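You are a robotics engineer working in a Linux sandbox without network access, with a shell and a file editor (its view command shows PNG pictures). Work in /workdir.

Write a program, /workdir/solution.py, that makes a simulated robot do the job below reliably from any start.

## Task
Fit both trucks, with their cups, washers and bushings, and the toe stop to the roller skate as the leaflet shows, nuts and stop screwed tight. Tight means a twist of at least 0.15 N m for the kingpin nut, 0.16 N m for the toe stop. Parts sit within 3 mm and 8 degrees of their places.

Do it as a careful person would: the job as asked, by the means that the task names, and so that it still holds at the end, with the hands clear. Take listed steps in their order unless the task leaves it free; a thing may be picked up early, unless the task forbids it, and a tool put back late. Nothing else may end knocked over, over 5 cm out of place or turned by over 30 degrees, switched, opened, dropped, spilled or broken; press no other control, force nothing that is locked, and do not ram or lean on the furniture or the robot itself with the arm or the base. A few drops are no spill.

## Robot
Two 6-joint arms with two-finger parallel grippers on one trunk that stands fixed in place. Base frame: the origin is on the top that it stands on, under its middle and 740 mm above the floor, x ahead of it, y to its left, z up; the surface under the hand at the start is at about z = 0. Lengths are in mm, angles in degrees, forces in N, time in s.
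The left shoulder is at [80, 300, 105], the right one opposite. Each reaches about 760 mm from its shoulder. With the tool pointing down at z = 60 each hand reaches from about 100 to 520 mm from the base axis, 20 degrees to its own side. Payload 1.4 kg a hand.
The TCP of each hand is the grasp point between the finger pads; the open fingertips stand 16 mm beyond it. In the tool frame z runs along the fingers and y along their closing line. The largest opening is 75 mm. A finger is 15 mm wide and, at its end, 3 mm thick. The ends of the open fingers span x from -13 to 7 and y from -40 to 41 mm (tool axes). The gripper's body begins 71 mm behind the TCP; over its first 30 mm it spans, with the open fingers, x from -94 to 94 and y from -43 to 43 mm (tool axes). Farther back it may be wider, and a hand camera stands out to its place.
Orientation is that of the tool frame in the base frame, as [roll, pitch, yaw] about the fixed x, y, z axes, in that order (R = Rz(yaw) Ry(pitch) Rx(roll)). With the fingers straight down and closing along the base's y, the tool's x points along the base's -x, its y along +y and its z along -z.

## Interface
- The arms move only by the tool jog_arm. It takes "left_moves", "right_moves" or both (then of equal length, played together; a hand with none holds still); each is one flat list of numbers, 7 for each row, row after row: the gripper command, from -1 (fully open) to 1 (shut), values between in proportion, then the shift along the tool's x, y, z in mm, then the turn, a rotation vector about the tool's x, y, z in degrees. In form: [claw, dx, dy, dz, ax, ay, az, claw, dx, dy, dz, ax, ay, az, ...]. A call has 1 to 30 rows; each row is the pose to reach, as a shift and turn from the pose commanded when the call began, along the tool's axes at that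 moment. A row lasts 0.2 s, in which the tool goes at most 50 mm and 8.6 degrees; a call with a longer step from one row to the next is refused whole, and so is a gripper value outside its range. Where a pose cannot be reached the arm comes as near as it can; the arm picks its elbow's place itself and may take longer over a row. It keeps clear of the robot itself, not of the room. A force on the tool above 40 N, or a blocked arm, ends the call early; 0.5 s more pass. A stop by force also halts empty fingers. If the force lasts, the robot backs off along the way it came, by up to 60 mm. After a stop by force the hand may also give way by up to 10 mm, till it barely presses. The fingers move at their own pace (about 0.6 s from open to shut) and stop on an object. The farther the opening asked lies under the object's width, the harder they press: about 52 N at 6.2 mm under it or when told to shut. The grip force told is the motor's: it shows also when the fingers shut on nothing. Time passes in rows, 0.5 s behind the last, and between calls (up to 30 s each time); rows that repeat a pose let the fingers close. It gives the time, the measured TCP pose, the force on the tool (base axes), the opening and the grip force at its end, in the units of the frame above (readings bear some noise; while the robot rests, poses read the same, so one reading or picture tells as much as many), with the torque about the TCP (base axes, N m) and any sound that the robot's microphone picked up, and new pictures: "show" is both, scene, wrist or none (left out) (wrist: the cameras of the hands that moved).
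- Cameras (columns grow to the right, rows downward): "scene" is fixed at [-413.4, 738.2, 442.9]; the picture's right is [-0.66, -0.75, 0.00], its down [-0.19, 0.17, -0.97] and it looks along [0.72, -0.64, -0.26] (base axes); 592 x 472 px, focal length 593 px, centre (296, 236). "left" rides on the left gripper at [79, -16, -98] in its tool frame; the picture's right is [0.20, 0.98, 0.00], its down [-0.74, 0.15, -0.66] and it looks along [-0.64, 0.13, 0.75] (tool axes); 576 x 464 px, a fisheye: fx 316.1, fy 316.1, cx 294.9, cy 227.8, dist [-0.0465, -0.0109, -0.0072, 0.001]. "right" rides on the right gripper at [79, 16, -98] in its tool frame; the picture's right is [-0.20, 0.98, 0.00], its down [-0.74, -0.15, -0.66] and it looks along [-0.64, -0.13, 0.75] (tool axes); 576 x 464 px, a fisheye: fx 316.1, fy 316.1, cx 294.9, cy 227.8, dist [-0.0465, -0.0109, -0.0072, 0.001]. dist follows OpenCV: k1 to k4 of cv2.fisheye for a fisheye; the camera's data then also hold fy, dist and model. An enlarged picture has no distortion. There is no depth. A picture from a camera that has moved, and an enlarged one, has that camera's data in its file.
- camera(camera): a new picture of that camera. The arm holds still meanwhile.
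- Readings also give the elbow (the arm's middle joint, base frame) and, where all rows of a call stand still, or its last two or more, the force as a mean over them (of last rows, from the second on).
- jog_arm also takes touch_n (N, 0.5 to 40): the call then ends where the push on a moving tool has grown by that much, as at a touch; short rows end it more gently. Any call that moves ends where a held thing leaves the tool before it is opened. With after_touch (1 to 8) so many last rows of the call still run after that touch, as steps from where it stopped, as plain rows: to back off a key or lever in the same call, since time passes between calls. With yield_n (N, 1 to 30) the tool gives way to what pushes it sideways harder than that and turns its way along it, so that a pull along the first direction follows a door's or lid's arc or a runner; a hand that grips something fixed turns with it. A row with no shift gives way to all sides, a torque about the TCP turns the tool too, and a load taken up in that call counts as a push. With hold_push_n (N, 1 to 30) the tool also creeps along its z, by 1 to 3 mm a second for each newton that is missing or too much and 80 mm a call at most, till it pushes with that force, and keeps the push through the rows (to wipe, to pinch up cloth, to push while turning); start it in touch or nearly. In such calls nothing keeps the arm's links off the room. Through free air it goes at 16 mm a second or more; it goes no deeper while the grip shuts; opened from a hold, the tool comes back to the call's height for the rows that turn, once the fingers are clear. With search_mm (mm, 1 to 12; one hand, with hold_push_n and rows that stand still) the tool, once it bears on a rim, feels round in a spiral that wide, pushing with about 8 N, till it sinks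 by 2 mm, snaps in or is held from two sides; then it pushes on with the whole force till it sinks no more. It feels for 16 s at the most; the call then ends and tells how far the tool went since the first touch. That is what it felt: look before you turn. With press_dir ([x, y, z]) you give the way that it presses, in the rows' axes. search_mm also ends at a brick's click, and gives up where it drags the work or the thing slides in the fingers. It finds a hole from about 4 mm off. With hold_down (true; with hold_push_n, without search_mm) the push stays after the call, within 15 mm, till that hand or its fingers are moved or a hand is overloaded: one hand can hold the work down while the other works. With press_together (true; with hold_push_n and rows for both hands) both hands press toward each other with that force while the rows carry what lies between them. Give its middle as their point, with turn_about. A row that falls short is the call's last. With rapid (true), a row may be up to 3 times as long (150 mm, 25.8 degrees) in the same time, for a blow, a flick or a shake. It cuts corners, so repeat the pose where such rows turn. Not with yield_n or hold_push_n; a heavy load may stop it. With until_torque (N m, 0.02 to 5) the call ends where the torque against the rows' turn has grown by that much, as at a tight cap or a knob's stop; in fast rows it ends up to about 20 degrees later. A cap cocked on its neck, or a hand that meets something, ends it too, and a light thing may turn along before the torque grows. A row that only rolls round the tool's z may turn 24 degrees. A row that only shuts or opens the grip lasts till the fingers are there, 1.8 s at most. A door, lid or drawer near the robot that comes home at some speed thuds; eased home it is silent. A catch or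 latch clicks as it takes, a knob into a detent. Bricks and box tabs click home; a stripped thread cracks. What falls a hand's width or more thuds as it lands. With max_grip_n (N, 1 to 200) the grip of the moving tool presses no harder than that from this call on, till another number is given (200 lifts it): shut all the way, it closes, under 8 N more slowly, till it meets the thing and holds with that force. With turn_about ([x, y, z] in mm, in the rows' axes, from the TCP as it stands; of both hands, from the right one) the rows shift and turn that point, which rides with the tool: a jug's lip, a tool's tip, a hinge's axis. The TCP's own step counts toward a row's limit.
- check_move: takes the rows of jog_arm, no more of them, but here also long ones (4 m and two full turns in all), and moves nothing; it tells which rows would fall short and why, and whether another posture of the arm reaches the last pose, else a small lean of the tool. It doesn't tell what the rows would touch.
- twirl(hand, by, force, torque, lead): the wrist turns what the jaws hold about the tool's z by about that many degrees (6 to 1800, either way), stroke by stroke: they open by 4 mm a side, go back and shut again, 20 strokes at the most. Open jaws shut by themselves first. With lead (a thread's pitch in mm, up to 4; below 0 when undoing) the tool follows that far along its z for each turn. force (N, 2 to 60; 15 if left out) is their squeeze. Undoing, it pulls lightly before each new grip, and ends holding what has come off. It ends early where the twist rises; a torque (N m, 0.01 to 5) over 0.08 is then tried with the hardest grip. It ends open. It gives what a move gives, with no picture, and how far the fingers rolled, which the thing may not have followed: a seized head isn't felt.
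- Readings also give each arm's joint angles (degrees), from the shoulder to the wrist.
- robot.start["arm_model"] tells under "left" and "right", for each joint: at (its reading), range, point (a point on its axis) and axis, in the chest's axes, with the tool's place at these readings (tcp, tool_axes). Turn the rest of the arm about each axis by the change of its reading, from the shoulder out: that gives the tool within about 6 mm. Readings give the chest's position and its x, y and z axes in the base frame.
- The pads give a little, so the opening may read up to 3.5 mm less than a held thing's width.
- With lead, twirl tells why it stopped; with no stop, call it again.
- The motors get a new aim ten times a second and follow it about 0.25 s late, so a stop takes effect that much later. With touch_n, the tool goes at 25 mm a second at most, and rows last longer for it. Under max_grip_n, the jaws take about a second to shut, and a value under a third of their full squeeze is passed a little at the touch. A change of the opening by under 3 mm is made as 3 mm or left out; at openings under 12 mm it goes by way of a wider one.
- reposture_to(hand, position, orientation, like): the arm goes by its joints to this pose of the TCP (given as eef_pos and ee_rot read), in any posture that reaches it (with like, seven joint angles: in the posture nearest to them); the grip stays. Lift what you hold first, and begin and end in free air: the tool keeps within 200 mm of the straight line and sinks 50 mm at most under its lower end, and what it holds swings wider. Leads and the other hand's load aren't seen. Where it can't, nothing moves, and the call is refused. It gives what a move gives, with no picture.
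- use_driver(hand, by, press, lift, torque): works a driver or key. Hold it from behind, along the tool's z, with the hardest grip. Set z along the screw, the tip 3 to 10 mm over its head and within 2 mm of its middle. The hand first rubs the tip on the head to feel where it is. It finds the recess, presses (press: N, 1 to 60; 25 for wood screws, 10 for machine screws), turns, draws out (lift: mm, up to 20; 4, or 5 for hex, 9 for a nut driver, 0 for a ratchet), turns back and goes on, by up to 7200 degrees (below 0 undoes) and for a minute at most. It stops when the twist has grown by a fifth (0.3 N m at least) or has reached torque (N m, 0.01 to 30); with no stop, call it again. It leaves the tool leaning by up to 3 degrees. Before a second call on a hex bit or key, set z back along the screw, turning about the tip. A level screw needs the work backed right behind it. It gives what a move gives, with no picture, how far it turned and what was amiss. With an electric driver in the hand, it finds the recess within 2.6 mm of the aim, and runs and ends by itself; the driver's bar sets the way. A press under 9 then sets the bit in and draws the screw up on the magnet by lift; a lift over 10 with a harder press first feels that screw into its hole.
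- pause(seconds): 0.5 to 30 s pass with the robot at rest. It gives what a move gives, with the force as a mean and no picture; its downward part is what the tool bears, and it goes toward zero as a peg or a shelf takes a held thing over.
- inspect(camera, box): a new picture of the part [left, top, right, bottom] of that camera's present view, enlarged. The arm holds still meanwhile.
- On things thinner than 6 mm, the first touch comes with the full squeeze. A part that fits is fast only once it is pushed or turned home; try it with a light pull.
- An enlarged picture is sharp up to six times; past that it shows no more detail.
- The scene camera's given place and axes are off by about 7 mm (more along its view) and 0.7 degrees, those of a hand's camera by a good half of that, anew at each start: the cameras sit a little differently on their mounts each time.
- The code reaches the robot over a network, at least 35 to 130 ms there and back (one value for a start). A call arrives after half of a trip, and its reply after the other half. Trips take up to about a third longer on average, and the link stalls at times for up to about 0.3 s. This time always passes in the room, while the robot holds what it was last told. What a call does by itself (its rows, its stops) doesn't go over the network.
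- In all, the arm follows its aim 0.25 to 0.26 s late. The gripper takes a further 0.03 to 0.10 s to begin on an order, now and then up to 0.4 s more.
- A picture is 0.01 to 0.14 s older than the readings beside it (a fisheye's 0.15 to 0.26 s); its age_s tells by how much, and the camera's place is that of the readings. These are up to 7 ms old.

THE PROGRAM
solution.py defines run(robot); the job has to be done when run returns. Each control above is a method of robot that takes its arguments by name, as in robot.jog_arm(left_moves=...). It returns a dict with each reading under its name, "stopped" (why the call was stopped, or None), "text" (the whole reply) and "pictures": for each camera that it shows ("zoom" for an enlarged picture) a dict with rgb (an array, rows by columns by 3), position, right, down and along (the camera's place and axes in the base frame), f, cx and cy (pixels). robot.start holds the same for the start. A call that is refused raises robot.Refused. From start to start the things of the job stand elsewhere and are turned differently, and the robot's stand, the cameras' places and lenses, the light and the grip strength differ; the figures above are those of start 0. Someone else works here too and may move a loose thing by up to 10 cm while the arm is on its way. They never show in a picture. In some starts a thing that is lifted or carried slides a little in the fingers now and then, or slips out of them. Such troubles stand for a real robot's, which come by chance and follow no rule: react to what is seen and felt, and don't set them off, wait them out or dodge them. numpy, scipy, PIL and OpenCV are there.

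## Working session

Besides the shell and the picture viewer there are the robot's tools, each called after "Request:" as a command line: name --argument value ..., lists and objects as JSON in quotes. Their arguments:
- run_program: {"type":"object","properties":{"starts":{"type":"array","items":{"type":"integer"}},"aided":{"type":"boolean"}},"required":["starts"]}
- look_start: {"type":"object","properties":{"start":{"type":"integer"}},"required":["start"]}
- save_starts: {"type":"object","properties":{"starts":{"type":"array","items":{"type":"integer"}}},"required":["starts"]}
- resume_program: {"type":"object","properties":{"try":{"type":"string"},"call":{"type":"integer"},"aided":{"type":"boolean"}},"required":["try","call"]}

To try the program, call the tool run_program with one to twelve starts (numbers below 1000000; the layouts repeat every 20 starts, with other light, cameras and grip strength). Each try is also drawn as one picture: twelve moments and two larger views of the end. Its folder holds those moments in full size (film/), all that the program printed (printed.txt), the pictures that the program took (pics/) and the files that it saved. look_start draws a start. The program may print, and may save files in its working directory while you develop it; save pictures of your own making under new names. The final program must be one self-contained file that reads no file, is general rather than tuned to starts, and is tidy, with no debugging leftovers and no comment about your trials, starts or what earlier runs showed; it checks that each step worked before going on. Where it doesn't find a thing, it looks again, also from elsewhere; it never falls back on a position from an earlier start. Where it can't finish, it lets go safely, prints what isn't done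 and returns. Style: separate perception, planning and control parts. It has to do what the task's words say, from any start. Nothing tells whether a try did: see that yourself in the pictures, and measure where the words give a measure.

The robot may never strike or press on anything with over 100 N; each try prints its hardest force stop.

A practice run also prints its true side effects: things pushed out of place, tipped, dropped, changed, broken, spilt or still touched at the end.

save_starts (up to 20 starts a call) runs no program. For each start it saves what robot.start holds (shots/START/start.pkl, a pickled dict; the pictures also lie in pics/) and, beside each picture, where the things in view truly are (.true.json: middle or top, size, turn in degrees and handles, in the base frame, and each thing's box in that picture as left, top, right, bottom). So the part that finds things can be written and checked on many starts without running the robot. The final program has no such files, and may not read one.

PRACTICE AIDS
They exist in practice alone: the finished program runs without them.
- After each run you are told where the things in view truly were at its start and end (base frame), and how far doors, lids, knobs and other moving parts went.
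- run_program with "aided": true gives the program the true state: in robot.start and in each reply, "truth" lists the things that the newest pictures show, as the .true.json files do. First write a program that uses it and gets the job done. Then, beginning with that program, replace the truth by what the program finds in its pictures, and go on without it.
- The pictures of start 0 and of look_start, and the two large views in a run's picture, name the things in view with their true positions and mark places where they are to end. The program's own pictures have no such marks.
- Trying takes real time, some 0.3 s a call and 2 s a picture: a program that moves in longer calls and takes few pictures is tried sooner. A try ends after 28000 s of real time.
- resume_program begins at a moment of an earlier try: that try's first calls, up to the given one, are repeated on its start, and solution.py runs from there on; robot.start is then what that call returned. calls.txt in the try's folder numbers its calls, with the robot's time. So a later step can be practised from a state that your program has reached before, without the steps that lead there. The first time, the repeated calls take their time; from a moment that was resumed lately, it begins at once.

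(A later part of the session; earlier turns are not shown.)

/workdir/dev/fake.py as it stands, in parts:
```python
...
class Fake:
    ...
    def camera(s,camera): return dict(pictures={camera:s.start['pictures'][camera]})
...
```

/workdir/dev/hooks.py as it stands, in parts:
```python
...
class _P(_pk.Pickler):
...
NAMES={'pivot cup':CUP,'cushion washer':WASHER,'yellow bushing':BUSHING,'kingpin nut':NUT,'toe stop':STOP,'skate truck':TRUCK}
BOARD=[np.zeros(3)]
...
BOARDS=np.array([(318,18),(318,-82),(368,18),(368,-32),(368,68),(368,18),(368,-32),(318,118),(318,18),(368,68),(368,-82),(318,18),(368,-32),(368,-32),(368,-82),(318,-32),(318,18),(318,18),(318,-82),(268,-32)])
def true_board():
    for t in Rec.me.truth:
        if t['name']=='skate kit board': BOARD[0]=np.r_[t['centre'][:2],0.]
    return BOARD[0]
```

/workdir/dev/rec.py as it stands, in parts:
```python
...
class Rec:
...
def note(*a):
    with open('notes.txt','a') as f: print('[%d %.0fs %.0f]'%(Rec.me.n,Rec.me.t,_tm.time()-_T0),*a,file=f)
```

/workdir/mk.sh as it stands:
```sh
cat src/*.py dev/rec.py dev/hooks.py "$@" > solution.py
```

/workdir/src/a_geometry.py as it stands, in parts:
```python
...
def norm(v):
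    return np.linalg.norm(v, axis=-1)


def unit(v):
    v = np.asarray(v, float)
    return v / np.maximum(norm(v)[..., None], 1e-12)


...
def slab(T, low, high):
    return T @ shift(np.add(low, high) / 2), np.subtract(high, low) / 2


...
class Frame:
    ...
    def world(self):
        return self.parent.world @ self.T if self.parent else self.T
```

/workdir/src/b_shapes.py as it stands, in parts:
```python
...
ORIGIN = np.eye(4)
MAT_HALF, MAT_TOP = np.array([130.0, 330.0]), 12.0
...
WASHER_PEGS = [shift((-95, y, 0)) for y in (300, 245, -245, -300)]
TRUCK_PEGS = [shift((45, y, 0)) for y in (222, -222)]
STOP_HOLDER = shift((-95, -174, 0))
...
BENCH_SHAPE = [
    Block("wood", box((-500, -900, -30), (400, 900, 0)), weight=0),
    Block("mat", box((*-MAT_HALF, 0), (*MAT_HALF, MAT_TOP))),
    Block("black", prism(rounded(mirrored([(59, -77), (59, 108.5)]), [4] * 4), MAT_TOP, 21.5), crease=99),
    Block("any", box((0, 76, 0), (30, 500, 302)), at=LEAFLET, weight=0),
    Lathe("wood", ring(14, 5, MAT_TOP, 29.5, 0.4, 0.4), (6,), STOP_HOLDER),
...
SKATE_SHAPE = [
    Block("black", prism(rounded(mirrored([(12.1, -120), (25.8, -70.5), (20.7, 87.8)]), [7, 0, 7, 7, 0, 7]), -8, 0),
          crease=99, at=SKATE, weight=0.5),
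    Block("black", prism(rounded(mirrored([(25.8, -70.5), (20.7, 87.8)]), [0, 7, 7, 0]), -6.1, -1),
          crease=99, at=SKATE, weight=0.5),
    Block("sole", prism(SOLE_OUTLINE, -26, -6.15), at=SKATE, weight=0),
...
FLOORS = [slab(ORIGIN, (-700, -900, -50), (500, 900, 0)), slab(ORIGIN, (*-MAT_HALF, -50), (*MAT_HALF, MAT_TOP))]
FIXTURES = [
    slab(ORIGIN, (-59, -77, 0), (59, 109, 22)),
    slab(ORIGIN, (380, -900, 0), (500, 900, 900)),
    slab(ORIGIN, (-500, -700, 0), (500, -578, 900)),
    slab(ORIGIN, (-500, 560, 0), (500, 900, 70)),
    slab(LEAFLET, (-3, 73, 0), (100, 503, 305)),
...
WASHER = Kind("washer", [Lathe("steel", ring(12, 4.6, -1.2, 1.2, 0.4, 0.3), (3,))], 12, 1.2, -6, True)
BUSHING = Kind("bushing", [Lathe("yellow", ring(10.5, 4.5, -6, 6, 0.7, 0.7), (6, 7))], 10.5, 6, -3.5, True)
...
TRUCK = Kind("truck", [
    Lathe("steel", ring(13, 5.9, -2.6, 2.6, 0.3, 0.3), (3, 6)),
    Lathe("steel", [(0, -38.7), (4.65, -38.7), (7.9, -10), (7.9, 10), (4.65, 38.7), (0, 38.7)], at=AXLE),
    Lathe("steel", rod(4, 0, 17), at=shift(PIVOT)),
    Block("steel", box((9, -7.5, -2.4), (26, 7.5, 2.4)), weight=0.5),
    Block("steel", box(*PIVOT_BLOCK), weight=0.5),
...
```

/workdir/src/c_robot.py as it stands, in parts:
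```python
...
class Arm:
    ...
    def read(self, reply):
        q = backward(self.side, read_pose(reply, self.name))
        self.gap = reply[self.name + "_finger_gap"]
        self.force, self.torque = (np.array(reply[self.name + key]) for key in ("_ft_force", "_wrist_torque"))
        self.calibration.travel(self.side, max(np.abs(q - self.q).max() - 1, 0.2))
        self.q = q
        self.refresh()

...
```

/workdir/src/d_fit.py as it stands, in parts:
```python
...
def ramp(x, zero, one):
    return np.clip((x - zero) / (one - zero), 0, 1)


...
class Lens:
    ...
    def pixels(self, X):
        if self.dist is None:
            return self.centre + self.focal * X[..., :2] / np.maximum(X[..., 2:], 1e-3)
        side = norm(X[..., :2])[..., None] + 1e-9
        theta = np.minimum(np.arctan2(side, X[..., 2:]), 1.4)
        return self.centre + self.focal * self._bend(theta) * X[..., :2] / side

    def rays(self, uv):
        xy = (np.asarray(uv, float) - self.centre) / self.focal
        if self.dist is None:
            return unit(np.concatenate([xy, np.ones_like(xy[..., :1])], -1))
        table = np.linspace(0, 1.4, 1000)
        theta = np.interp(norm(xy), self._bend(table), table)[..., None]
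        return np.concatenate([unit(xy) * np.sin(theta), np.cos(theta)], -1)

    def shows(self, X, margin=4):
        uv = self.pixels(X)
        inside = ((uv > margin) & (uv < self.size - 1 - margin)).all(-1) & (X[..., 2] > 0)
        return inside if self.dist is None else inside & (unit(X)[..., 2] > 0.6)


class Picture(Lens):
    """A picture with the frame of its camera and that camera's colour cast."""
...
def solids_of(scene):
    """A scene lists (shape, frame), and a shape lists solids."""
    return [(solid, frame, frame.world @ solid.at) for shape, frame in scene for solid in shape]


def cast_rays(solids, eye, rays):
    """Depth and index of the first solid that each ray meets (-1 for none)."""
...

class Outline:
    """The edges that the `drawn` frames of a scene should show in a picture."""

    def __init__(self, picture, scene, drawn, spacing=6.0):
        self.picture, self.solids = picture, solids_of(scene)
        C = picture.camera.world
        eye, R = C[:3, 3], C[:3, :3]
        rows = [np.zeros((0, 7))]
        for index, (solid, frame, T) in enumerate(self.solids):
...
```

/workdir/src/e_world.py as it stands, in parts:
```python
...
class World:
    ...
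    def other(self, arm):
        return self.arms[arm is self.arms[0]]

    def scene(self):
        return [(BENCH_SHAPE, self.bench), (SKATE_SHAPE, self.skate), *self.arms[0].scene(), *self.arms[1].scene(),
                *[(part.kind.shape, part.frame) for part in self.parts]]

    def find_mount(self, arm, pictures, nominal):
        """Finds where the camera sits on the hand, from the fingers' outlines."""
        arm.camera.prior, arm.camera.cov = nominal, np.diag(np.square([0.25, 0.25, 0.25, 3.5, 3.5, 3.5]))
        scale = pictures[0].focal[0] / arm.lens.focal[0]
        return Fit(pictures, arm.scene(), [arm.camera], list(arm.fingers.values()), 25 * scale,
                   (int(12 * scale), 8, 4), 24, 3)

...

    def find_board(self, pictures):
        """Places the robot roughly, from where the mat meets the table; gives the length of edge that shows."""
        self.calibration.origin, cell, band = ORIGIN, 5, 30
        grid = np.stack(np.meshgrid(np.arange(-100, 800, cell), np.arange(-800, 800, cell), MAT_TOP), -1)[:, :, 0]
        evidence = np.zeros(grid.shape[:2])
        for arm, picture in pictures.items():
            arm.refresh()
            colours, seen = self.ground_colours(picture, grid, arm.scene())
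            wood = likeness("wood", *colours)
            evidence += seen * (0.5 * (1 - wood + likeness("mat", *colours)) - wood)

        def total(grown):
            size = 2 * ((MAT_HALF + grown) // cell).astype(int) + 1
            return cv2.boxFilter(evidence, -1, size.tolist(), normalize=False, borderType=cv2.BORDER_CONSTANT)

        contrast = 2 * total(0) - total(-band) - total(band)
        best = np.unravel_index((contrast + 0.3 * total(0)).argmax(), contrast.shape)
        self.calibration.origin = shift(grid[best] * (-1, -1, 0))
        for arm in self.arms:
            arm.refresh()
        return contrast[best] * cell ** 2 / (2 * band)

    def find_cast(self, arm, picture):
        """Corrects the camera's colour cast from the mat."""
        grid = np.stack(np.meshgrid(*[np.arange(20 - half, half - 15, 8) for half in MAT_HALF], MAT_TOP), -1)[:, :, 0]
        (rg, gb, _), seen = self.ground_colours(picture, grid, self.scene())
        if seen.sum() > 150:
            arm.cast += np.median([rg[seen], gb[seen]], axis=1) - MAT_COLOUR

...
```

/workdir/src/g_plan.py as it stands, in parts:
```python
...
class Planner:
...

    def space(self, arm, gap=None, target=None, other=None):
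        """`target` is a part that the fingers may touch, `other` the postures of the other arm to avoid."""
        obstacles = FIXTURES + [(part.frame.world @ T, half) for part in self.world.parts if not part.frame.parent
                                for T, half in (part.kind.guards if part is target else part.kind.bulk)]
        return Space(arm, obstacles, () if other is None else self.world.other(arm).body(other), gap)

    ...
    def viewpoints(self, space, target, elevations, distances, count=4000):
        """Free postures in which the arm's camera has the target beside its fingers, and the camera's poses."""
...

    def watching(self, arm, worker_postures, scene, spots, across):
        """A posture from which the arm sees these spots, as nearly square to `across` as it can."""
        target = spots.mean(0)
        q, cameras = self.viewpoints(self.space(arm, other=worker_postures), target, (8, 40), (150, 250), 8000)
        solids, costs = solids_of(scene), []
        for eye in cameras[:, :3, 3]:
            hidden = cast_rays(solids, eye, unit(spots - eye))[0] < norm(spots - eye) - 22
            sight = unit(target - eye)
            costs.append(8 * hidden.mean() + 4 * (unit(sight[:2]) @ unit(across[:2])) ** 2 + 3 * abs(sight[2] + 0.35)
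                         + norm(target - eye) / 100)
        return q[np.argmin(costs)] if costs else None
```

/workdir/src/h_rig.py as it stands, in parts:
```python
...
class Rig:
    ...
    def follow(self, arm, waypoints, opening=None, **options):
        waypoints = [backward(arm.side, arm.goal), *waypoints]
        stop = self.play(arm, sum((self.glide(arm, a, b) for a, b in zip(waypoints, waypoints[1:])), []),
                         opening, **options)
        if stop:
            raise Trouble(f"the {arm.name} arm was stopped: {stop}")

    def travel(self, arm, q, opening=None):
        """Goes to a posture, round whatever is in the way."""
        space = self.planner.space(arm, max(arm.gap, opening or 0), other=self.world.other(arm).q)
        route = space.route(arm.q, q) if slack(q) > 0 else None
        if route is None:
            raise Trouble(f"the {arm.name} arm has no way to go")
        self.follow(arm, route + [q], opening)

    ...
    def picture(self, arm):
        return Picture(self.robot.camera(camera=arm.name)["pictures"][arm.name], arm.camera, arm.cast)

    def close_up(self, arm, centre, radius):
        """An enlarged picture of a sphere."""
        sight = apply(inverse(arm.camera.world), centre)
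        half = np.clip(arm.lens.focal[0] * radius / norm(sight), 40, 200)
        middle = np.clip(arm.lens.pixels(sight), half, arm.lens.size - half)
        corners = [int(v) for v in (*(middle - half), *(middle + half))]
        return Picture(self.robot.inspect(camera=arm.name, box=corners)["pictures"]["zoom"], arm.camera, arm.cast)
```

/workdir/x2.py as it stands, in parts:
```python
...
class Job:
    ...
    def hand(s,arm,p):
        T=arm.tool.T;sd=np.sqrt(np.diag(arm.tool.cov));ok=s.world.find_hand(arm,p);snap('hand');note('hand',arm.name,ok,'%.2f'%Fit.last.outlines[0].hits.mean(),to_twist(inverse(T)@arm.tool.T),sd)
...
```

View /workdir/pics/m.png

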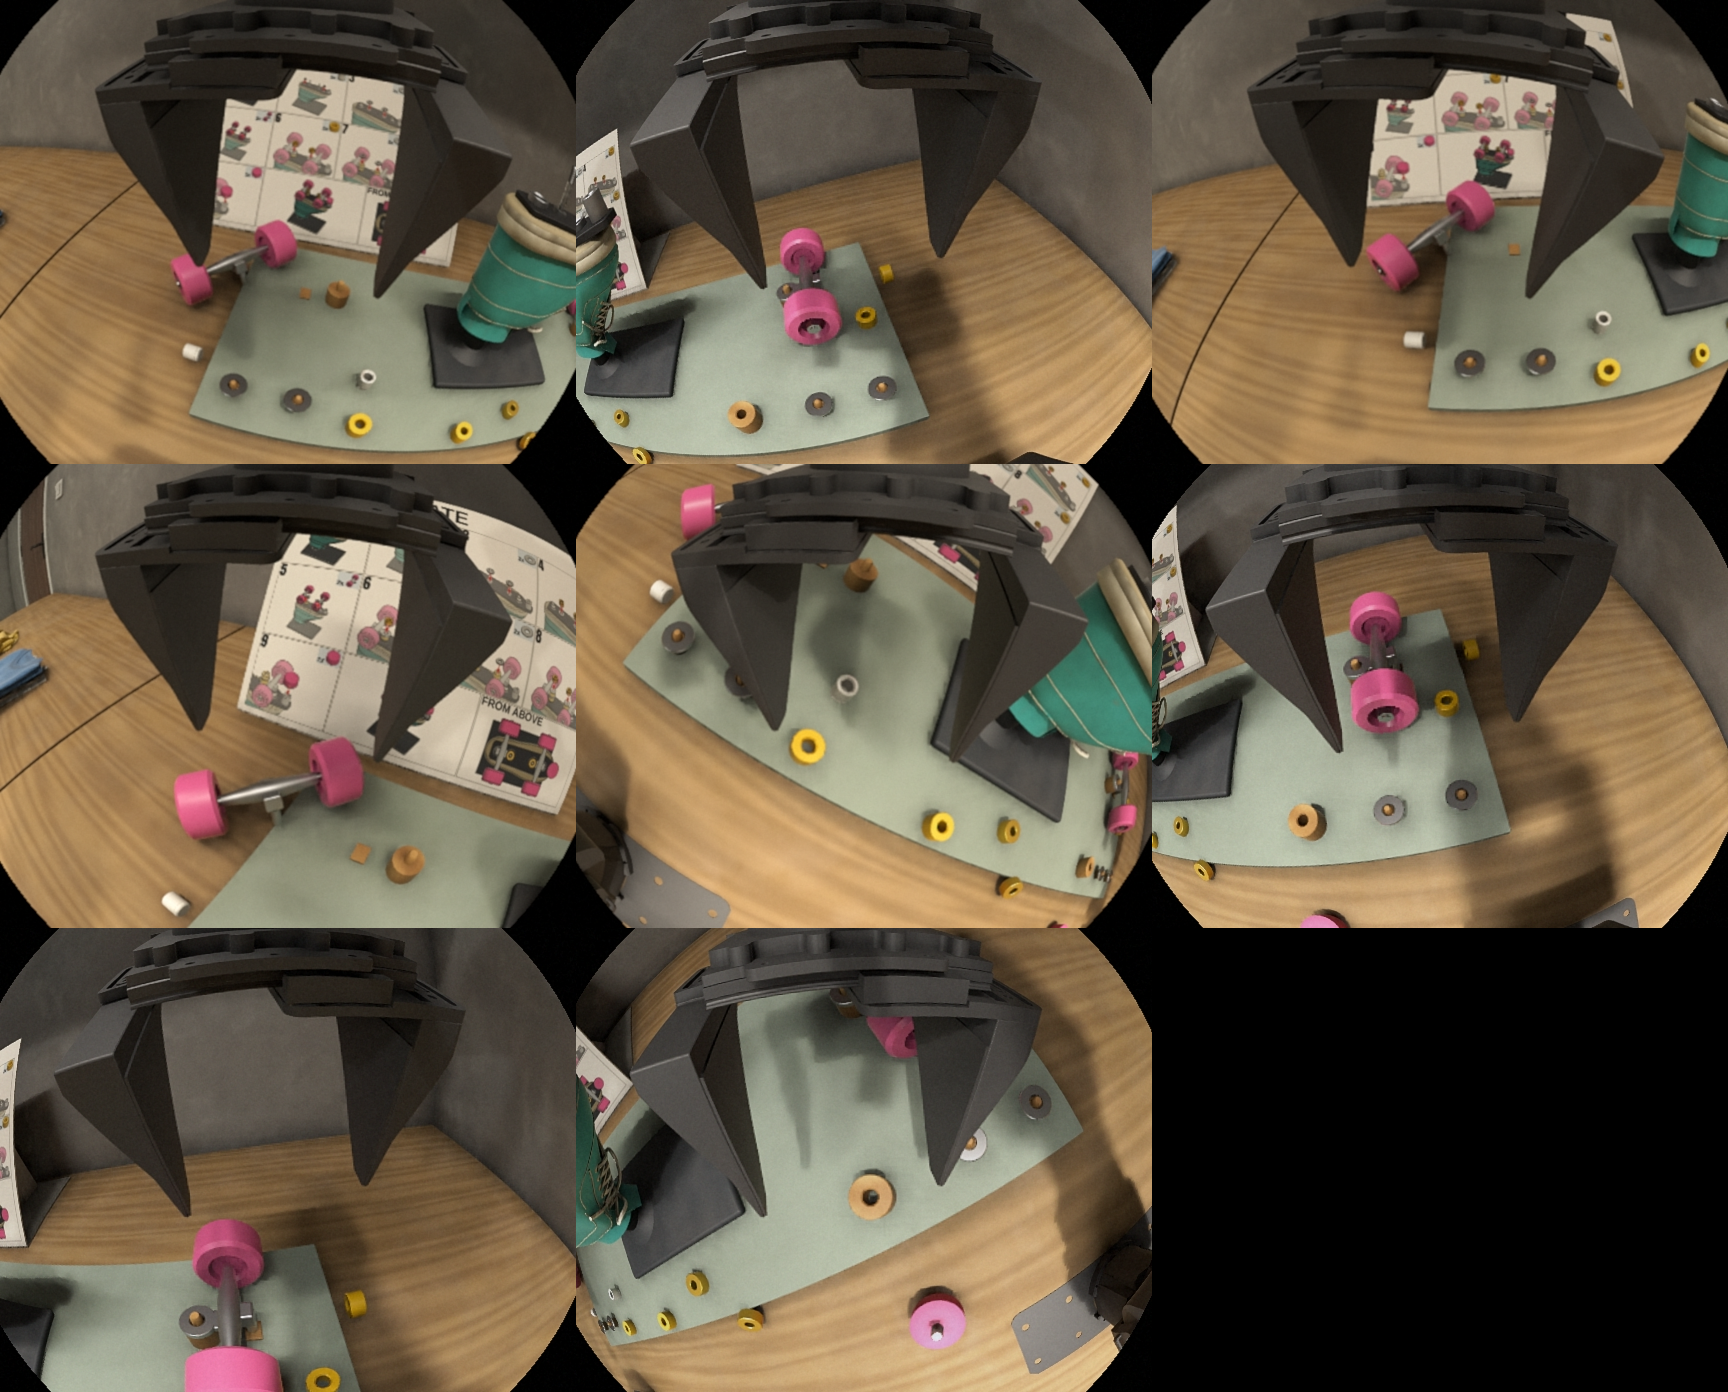

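```bash
cd /workdir && python3 - <<'EOF'
import re
def sub(f,a,b):
    s=open(f).read();assert a in s,(f,a);open(f,'w').write(s.replace(a,b,1))
sub('src/b_shapes.py',"(222, -222)","(222, -232)")
sub('src/e_world.py',"    def find_board(self","""    def view_quality(self, arm, cameras, points):
        \"\"\"How well the arm's camera would see each point from each of these poses, from 0 to 1.\"\"\"
        uv = np.stack(np.meshgrid(*[np.arange(0, size, 8) for size in arm.lens.size]), -1)
        clear = cv2.erode(np.uint8(render(arm.lens, arm.camera, solids_of(arm.scene()), uv)[1] < 0), np.ones((5, 5)))
        solids, rows = solids_of([(BENCH_SHAPE[3:4] + SKATE_SHAPE[2:4], self.bench)]), []
        for C in cameras:
            sight = points - C[:3, 3]
            u, v = np.clip(arm.lens.pixels(sight @ C[:3, :3]) / 8, 0, np.array(clear.shape[::-1]) - 1).astype(int).T
            seen = arm.lens.shows(sight @ C[:3, :3], 20) & (clear[v, u] > 0)
            seen[seen] = cast_rays(solids, C[:3, 3], unit(sight[seen]))[0] > norm(sight[seen])
            rows.append(seen * ramp(norm(sight), 600, 280) * ramp(unit(sight)[:, 2], -0.2, -0.75))
        return np.array(rows)

    def find_board(self""")
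sub('src/d_fit.py',"class Outline:",'''def render(lens, camera, solids, uv):
    """Depth and index of the solid that each of these pixels shows."""
    C = camera.world
    found = cast_rays(solids, C[:3, 3], lens.rays(uv.reshape(-1, 2)) @ C[:3, :3].T)
    return [layer.reshape(uv.shape[:-1]) for layer in found]


class Outline:''')
sub('src/g_plan.py',"    def watching(self",'''    def searching(self, arm, points, interest):
        """The posture, high over whatever may lie about, that shows the most of interest, and how much that is."""
        space = self.space(arm, other=self.world.other(arm).q, wary=True)
        likely = points[self.rng.choice(len(points), 4000, p=interest / interest.sum())]
        q, cameras = self.viewpoints(space, likely, (30, 90), (230, 420))
        if not len(q):
            return None, 0.0
        gains = self.world.view_quality(arm, cameras, likely[:300]).mean(1) / (1 + norm(q - arm.q) / 400)
        return q[gains.argmax()], gains.max()

    def watching(self''')
sub('src/g_plan.py','''    def space(self, arm, gap=None, target=None, other=None):
        """`target` is a part that the fingers may touch, `other` the postures of the other arm to avoid."""
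        obstacles = FIXTURES + [''','''    def space(self, arm, gap=None, target=None, other=None, wary=False):
        """`target` is a part that the fingers may touch, `other` the postures of the other arm to avoid."""
        obstacles = FIXTURES + [CLUTTER] * wary + [''')
sub('src/b_shapes.py',"FIXTURES = [","CLUTTER = slab(ORIGIN, (-700, -900, 0), (500, 900, 70))\nFIXTURES = [")
sub('src/h_rig.py',"def travel(self, arm, q, opening=None):","def travel(self, arm, q, opening=None):")
sub('src/h_rig.py',"other=self.world.other(arm).q)","other=self.world.other(arm).q, wary=True)")
sub('dev/hooks.py',"""def true_board():
    for t in Rec.me.truth:
        if t['name']=='skate kit board': BOARD[0]=np.r_[t['centre'][:2],0.]
""","""def true_board():
    W=[t['centre'] for t in Rec.me.truth if t['name']=='cushion washer']
    if not BOARD[0].any() and len(W)==4: BOARD[0]=np.r_[np.mean(W,0)[:2]+(95,0),0.]
""")
EOF
cat > x4.py <<'EOF'
OVER=np.array([0,-30,110,84,85,0.])
def run(robot):
    robot=Rec(robot)
    try:
        s=Job(robot);w=s.world;rig=s.rig;TR=[dict(x,c=x['centre']-true_board(),k=0) for x in robot.start['truth'] if x['name'] in NAMES]
        for a in w.arms:
            a.nominal=a.camera.T;w.find_mount(a,[Picture(robot.start['pictures'][a.name],a.camera)],a.nominal);rig.follow(a,[OVER]*2)
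        pics={a:rig.picture(a) for a in w.arms};note('edge',w.find_board(pics),-w.calibration.origin[:3,3],true_board(),len(TR))
        G=np.stack(np.meshgrid(np.arange(-400,381,20),np.arange(-560,561,20),15.),-1).reshape(-1,3);I=np.exp(-norm(np.maximum(np.abs(G[:,:2])-MAT_HALF-20,0))/50)
        for a in w.arms:
            w.find_cast(a,pics[a]);s.hand(a,pics[a]);w.find_cast(a,pics[a])
        for n in range(9):
            if n<2: a=w.arms[n]
            else:
                C=[(*s.planner.searching(a,G,I),a) for a in w.arms];q,g,a=max(C,key=lambda c:c[1]);rig.travel(a,q);s.hand(a,rig.picture(a))
            Q=w.view_quality(a,[a.camera.world],G)[0];I=I*(1-.93*Q);note('left',I.sum().round(),a.q.round())
            with open('view%d.pkl'%n,'wb') as f: _P(f).dump((Rec.me.n,a.name,w))
            for x in TR:
                k=NAMES[x['name']]
                if x['k']<(1 if k is WASHER else 2 if k is BUSHING else 3) and w.view_quality(a,[a.camera.world],x['c'][None])[0,0]>.5:
                    x['k']+=1;robot.tag=dict(x,view=n);rig.close_up(a,x['c'],110 if k is TRUCK else 40);robot.tag=None
        note([x['k'] for x in TR])
    except Exception: note(_tb.format_exc())
EOF
sh mk.sh x2.py x4.py && time python3 dev/fake.py 0 && tail -12 /tmp/fake/notes.txt | cut -c1-200
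```

```text
[8 9s 2] left 258.0 [-16. -17. 115.  85.  67.  35.]
[10 13s 3] hand right False 0.00 [0. 0. 0. 0. 0. 0.] [1.48 0.79 1.28 4.53 7.77 4.93]
[10 13s 3] left 188.0 [ -6.  -5. 123.  47.  46.  88.]
[21 17s 4] hand right False 0.03 [0. 0. 0. 0. 0. 0.] [ 1.21  0.91  1.05 10.05  5.54  4.27]
[21 17s 4] left 157.0 [ 68. -29. 110.  70.  79.  95.]
[23 19s 4] hand left False 0.01 [0. 0. 0. 0. 0. 0.] [ 2.27  2.11  3.89 10.71 16.79  9.26]
[23 19s 4] left 131.0 [-13.  17. 100.  73.  41.  80.]
[28 23s 5] hand right False 0.01 [0. 0. 0. 0. 0. 0.] [1.19 0.79 0.86 3.72 7.16 4.43]
[28 23s 5] left 107.0 [-8. -1. 97. 79. 86. 76.]
[33 25s 5] hand left False 0.02 [0. 0. 0. 0. 0. 0.] [ 2.53  2.09  3.69 14.13 16.02  7.78]
[33 25s 5] left 92.0 [-50. -31. 125.  82.  71.  84.]
[33 25s 5] [2, 0, 0, 0, 0, 0, 0, 0, 1, 0, 0, 1, 0, 1, 2, 0, 0, 0, 0, 0, 0, 0, 1, 0, 0, 1, 0, 1, 2, 0, 0, 0, 0, 0, 0, 0, 1, 0, 0, 1, 0, 1]
real	0m5.840s
user	0m5.619s
sys	0m0.601s
```

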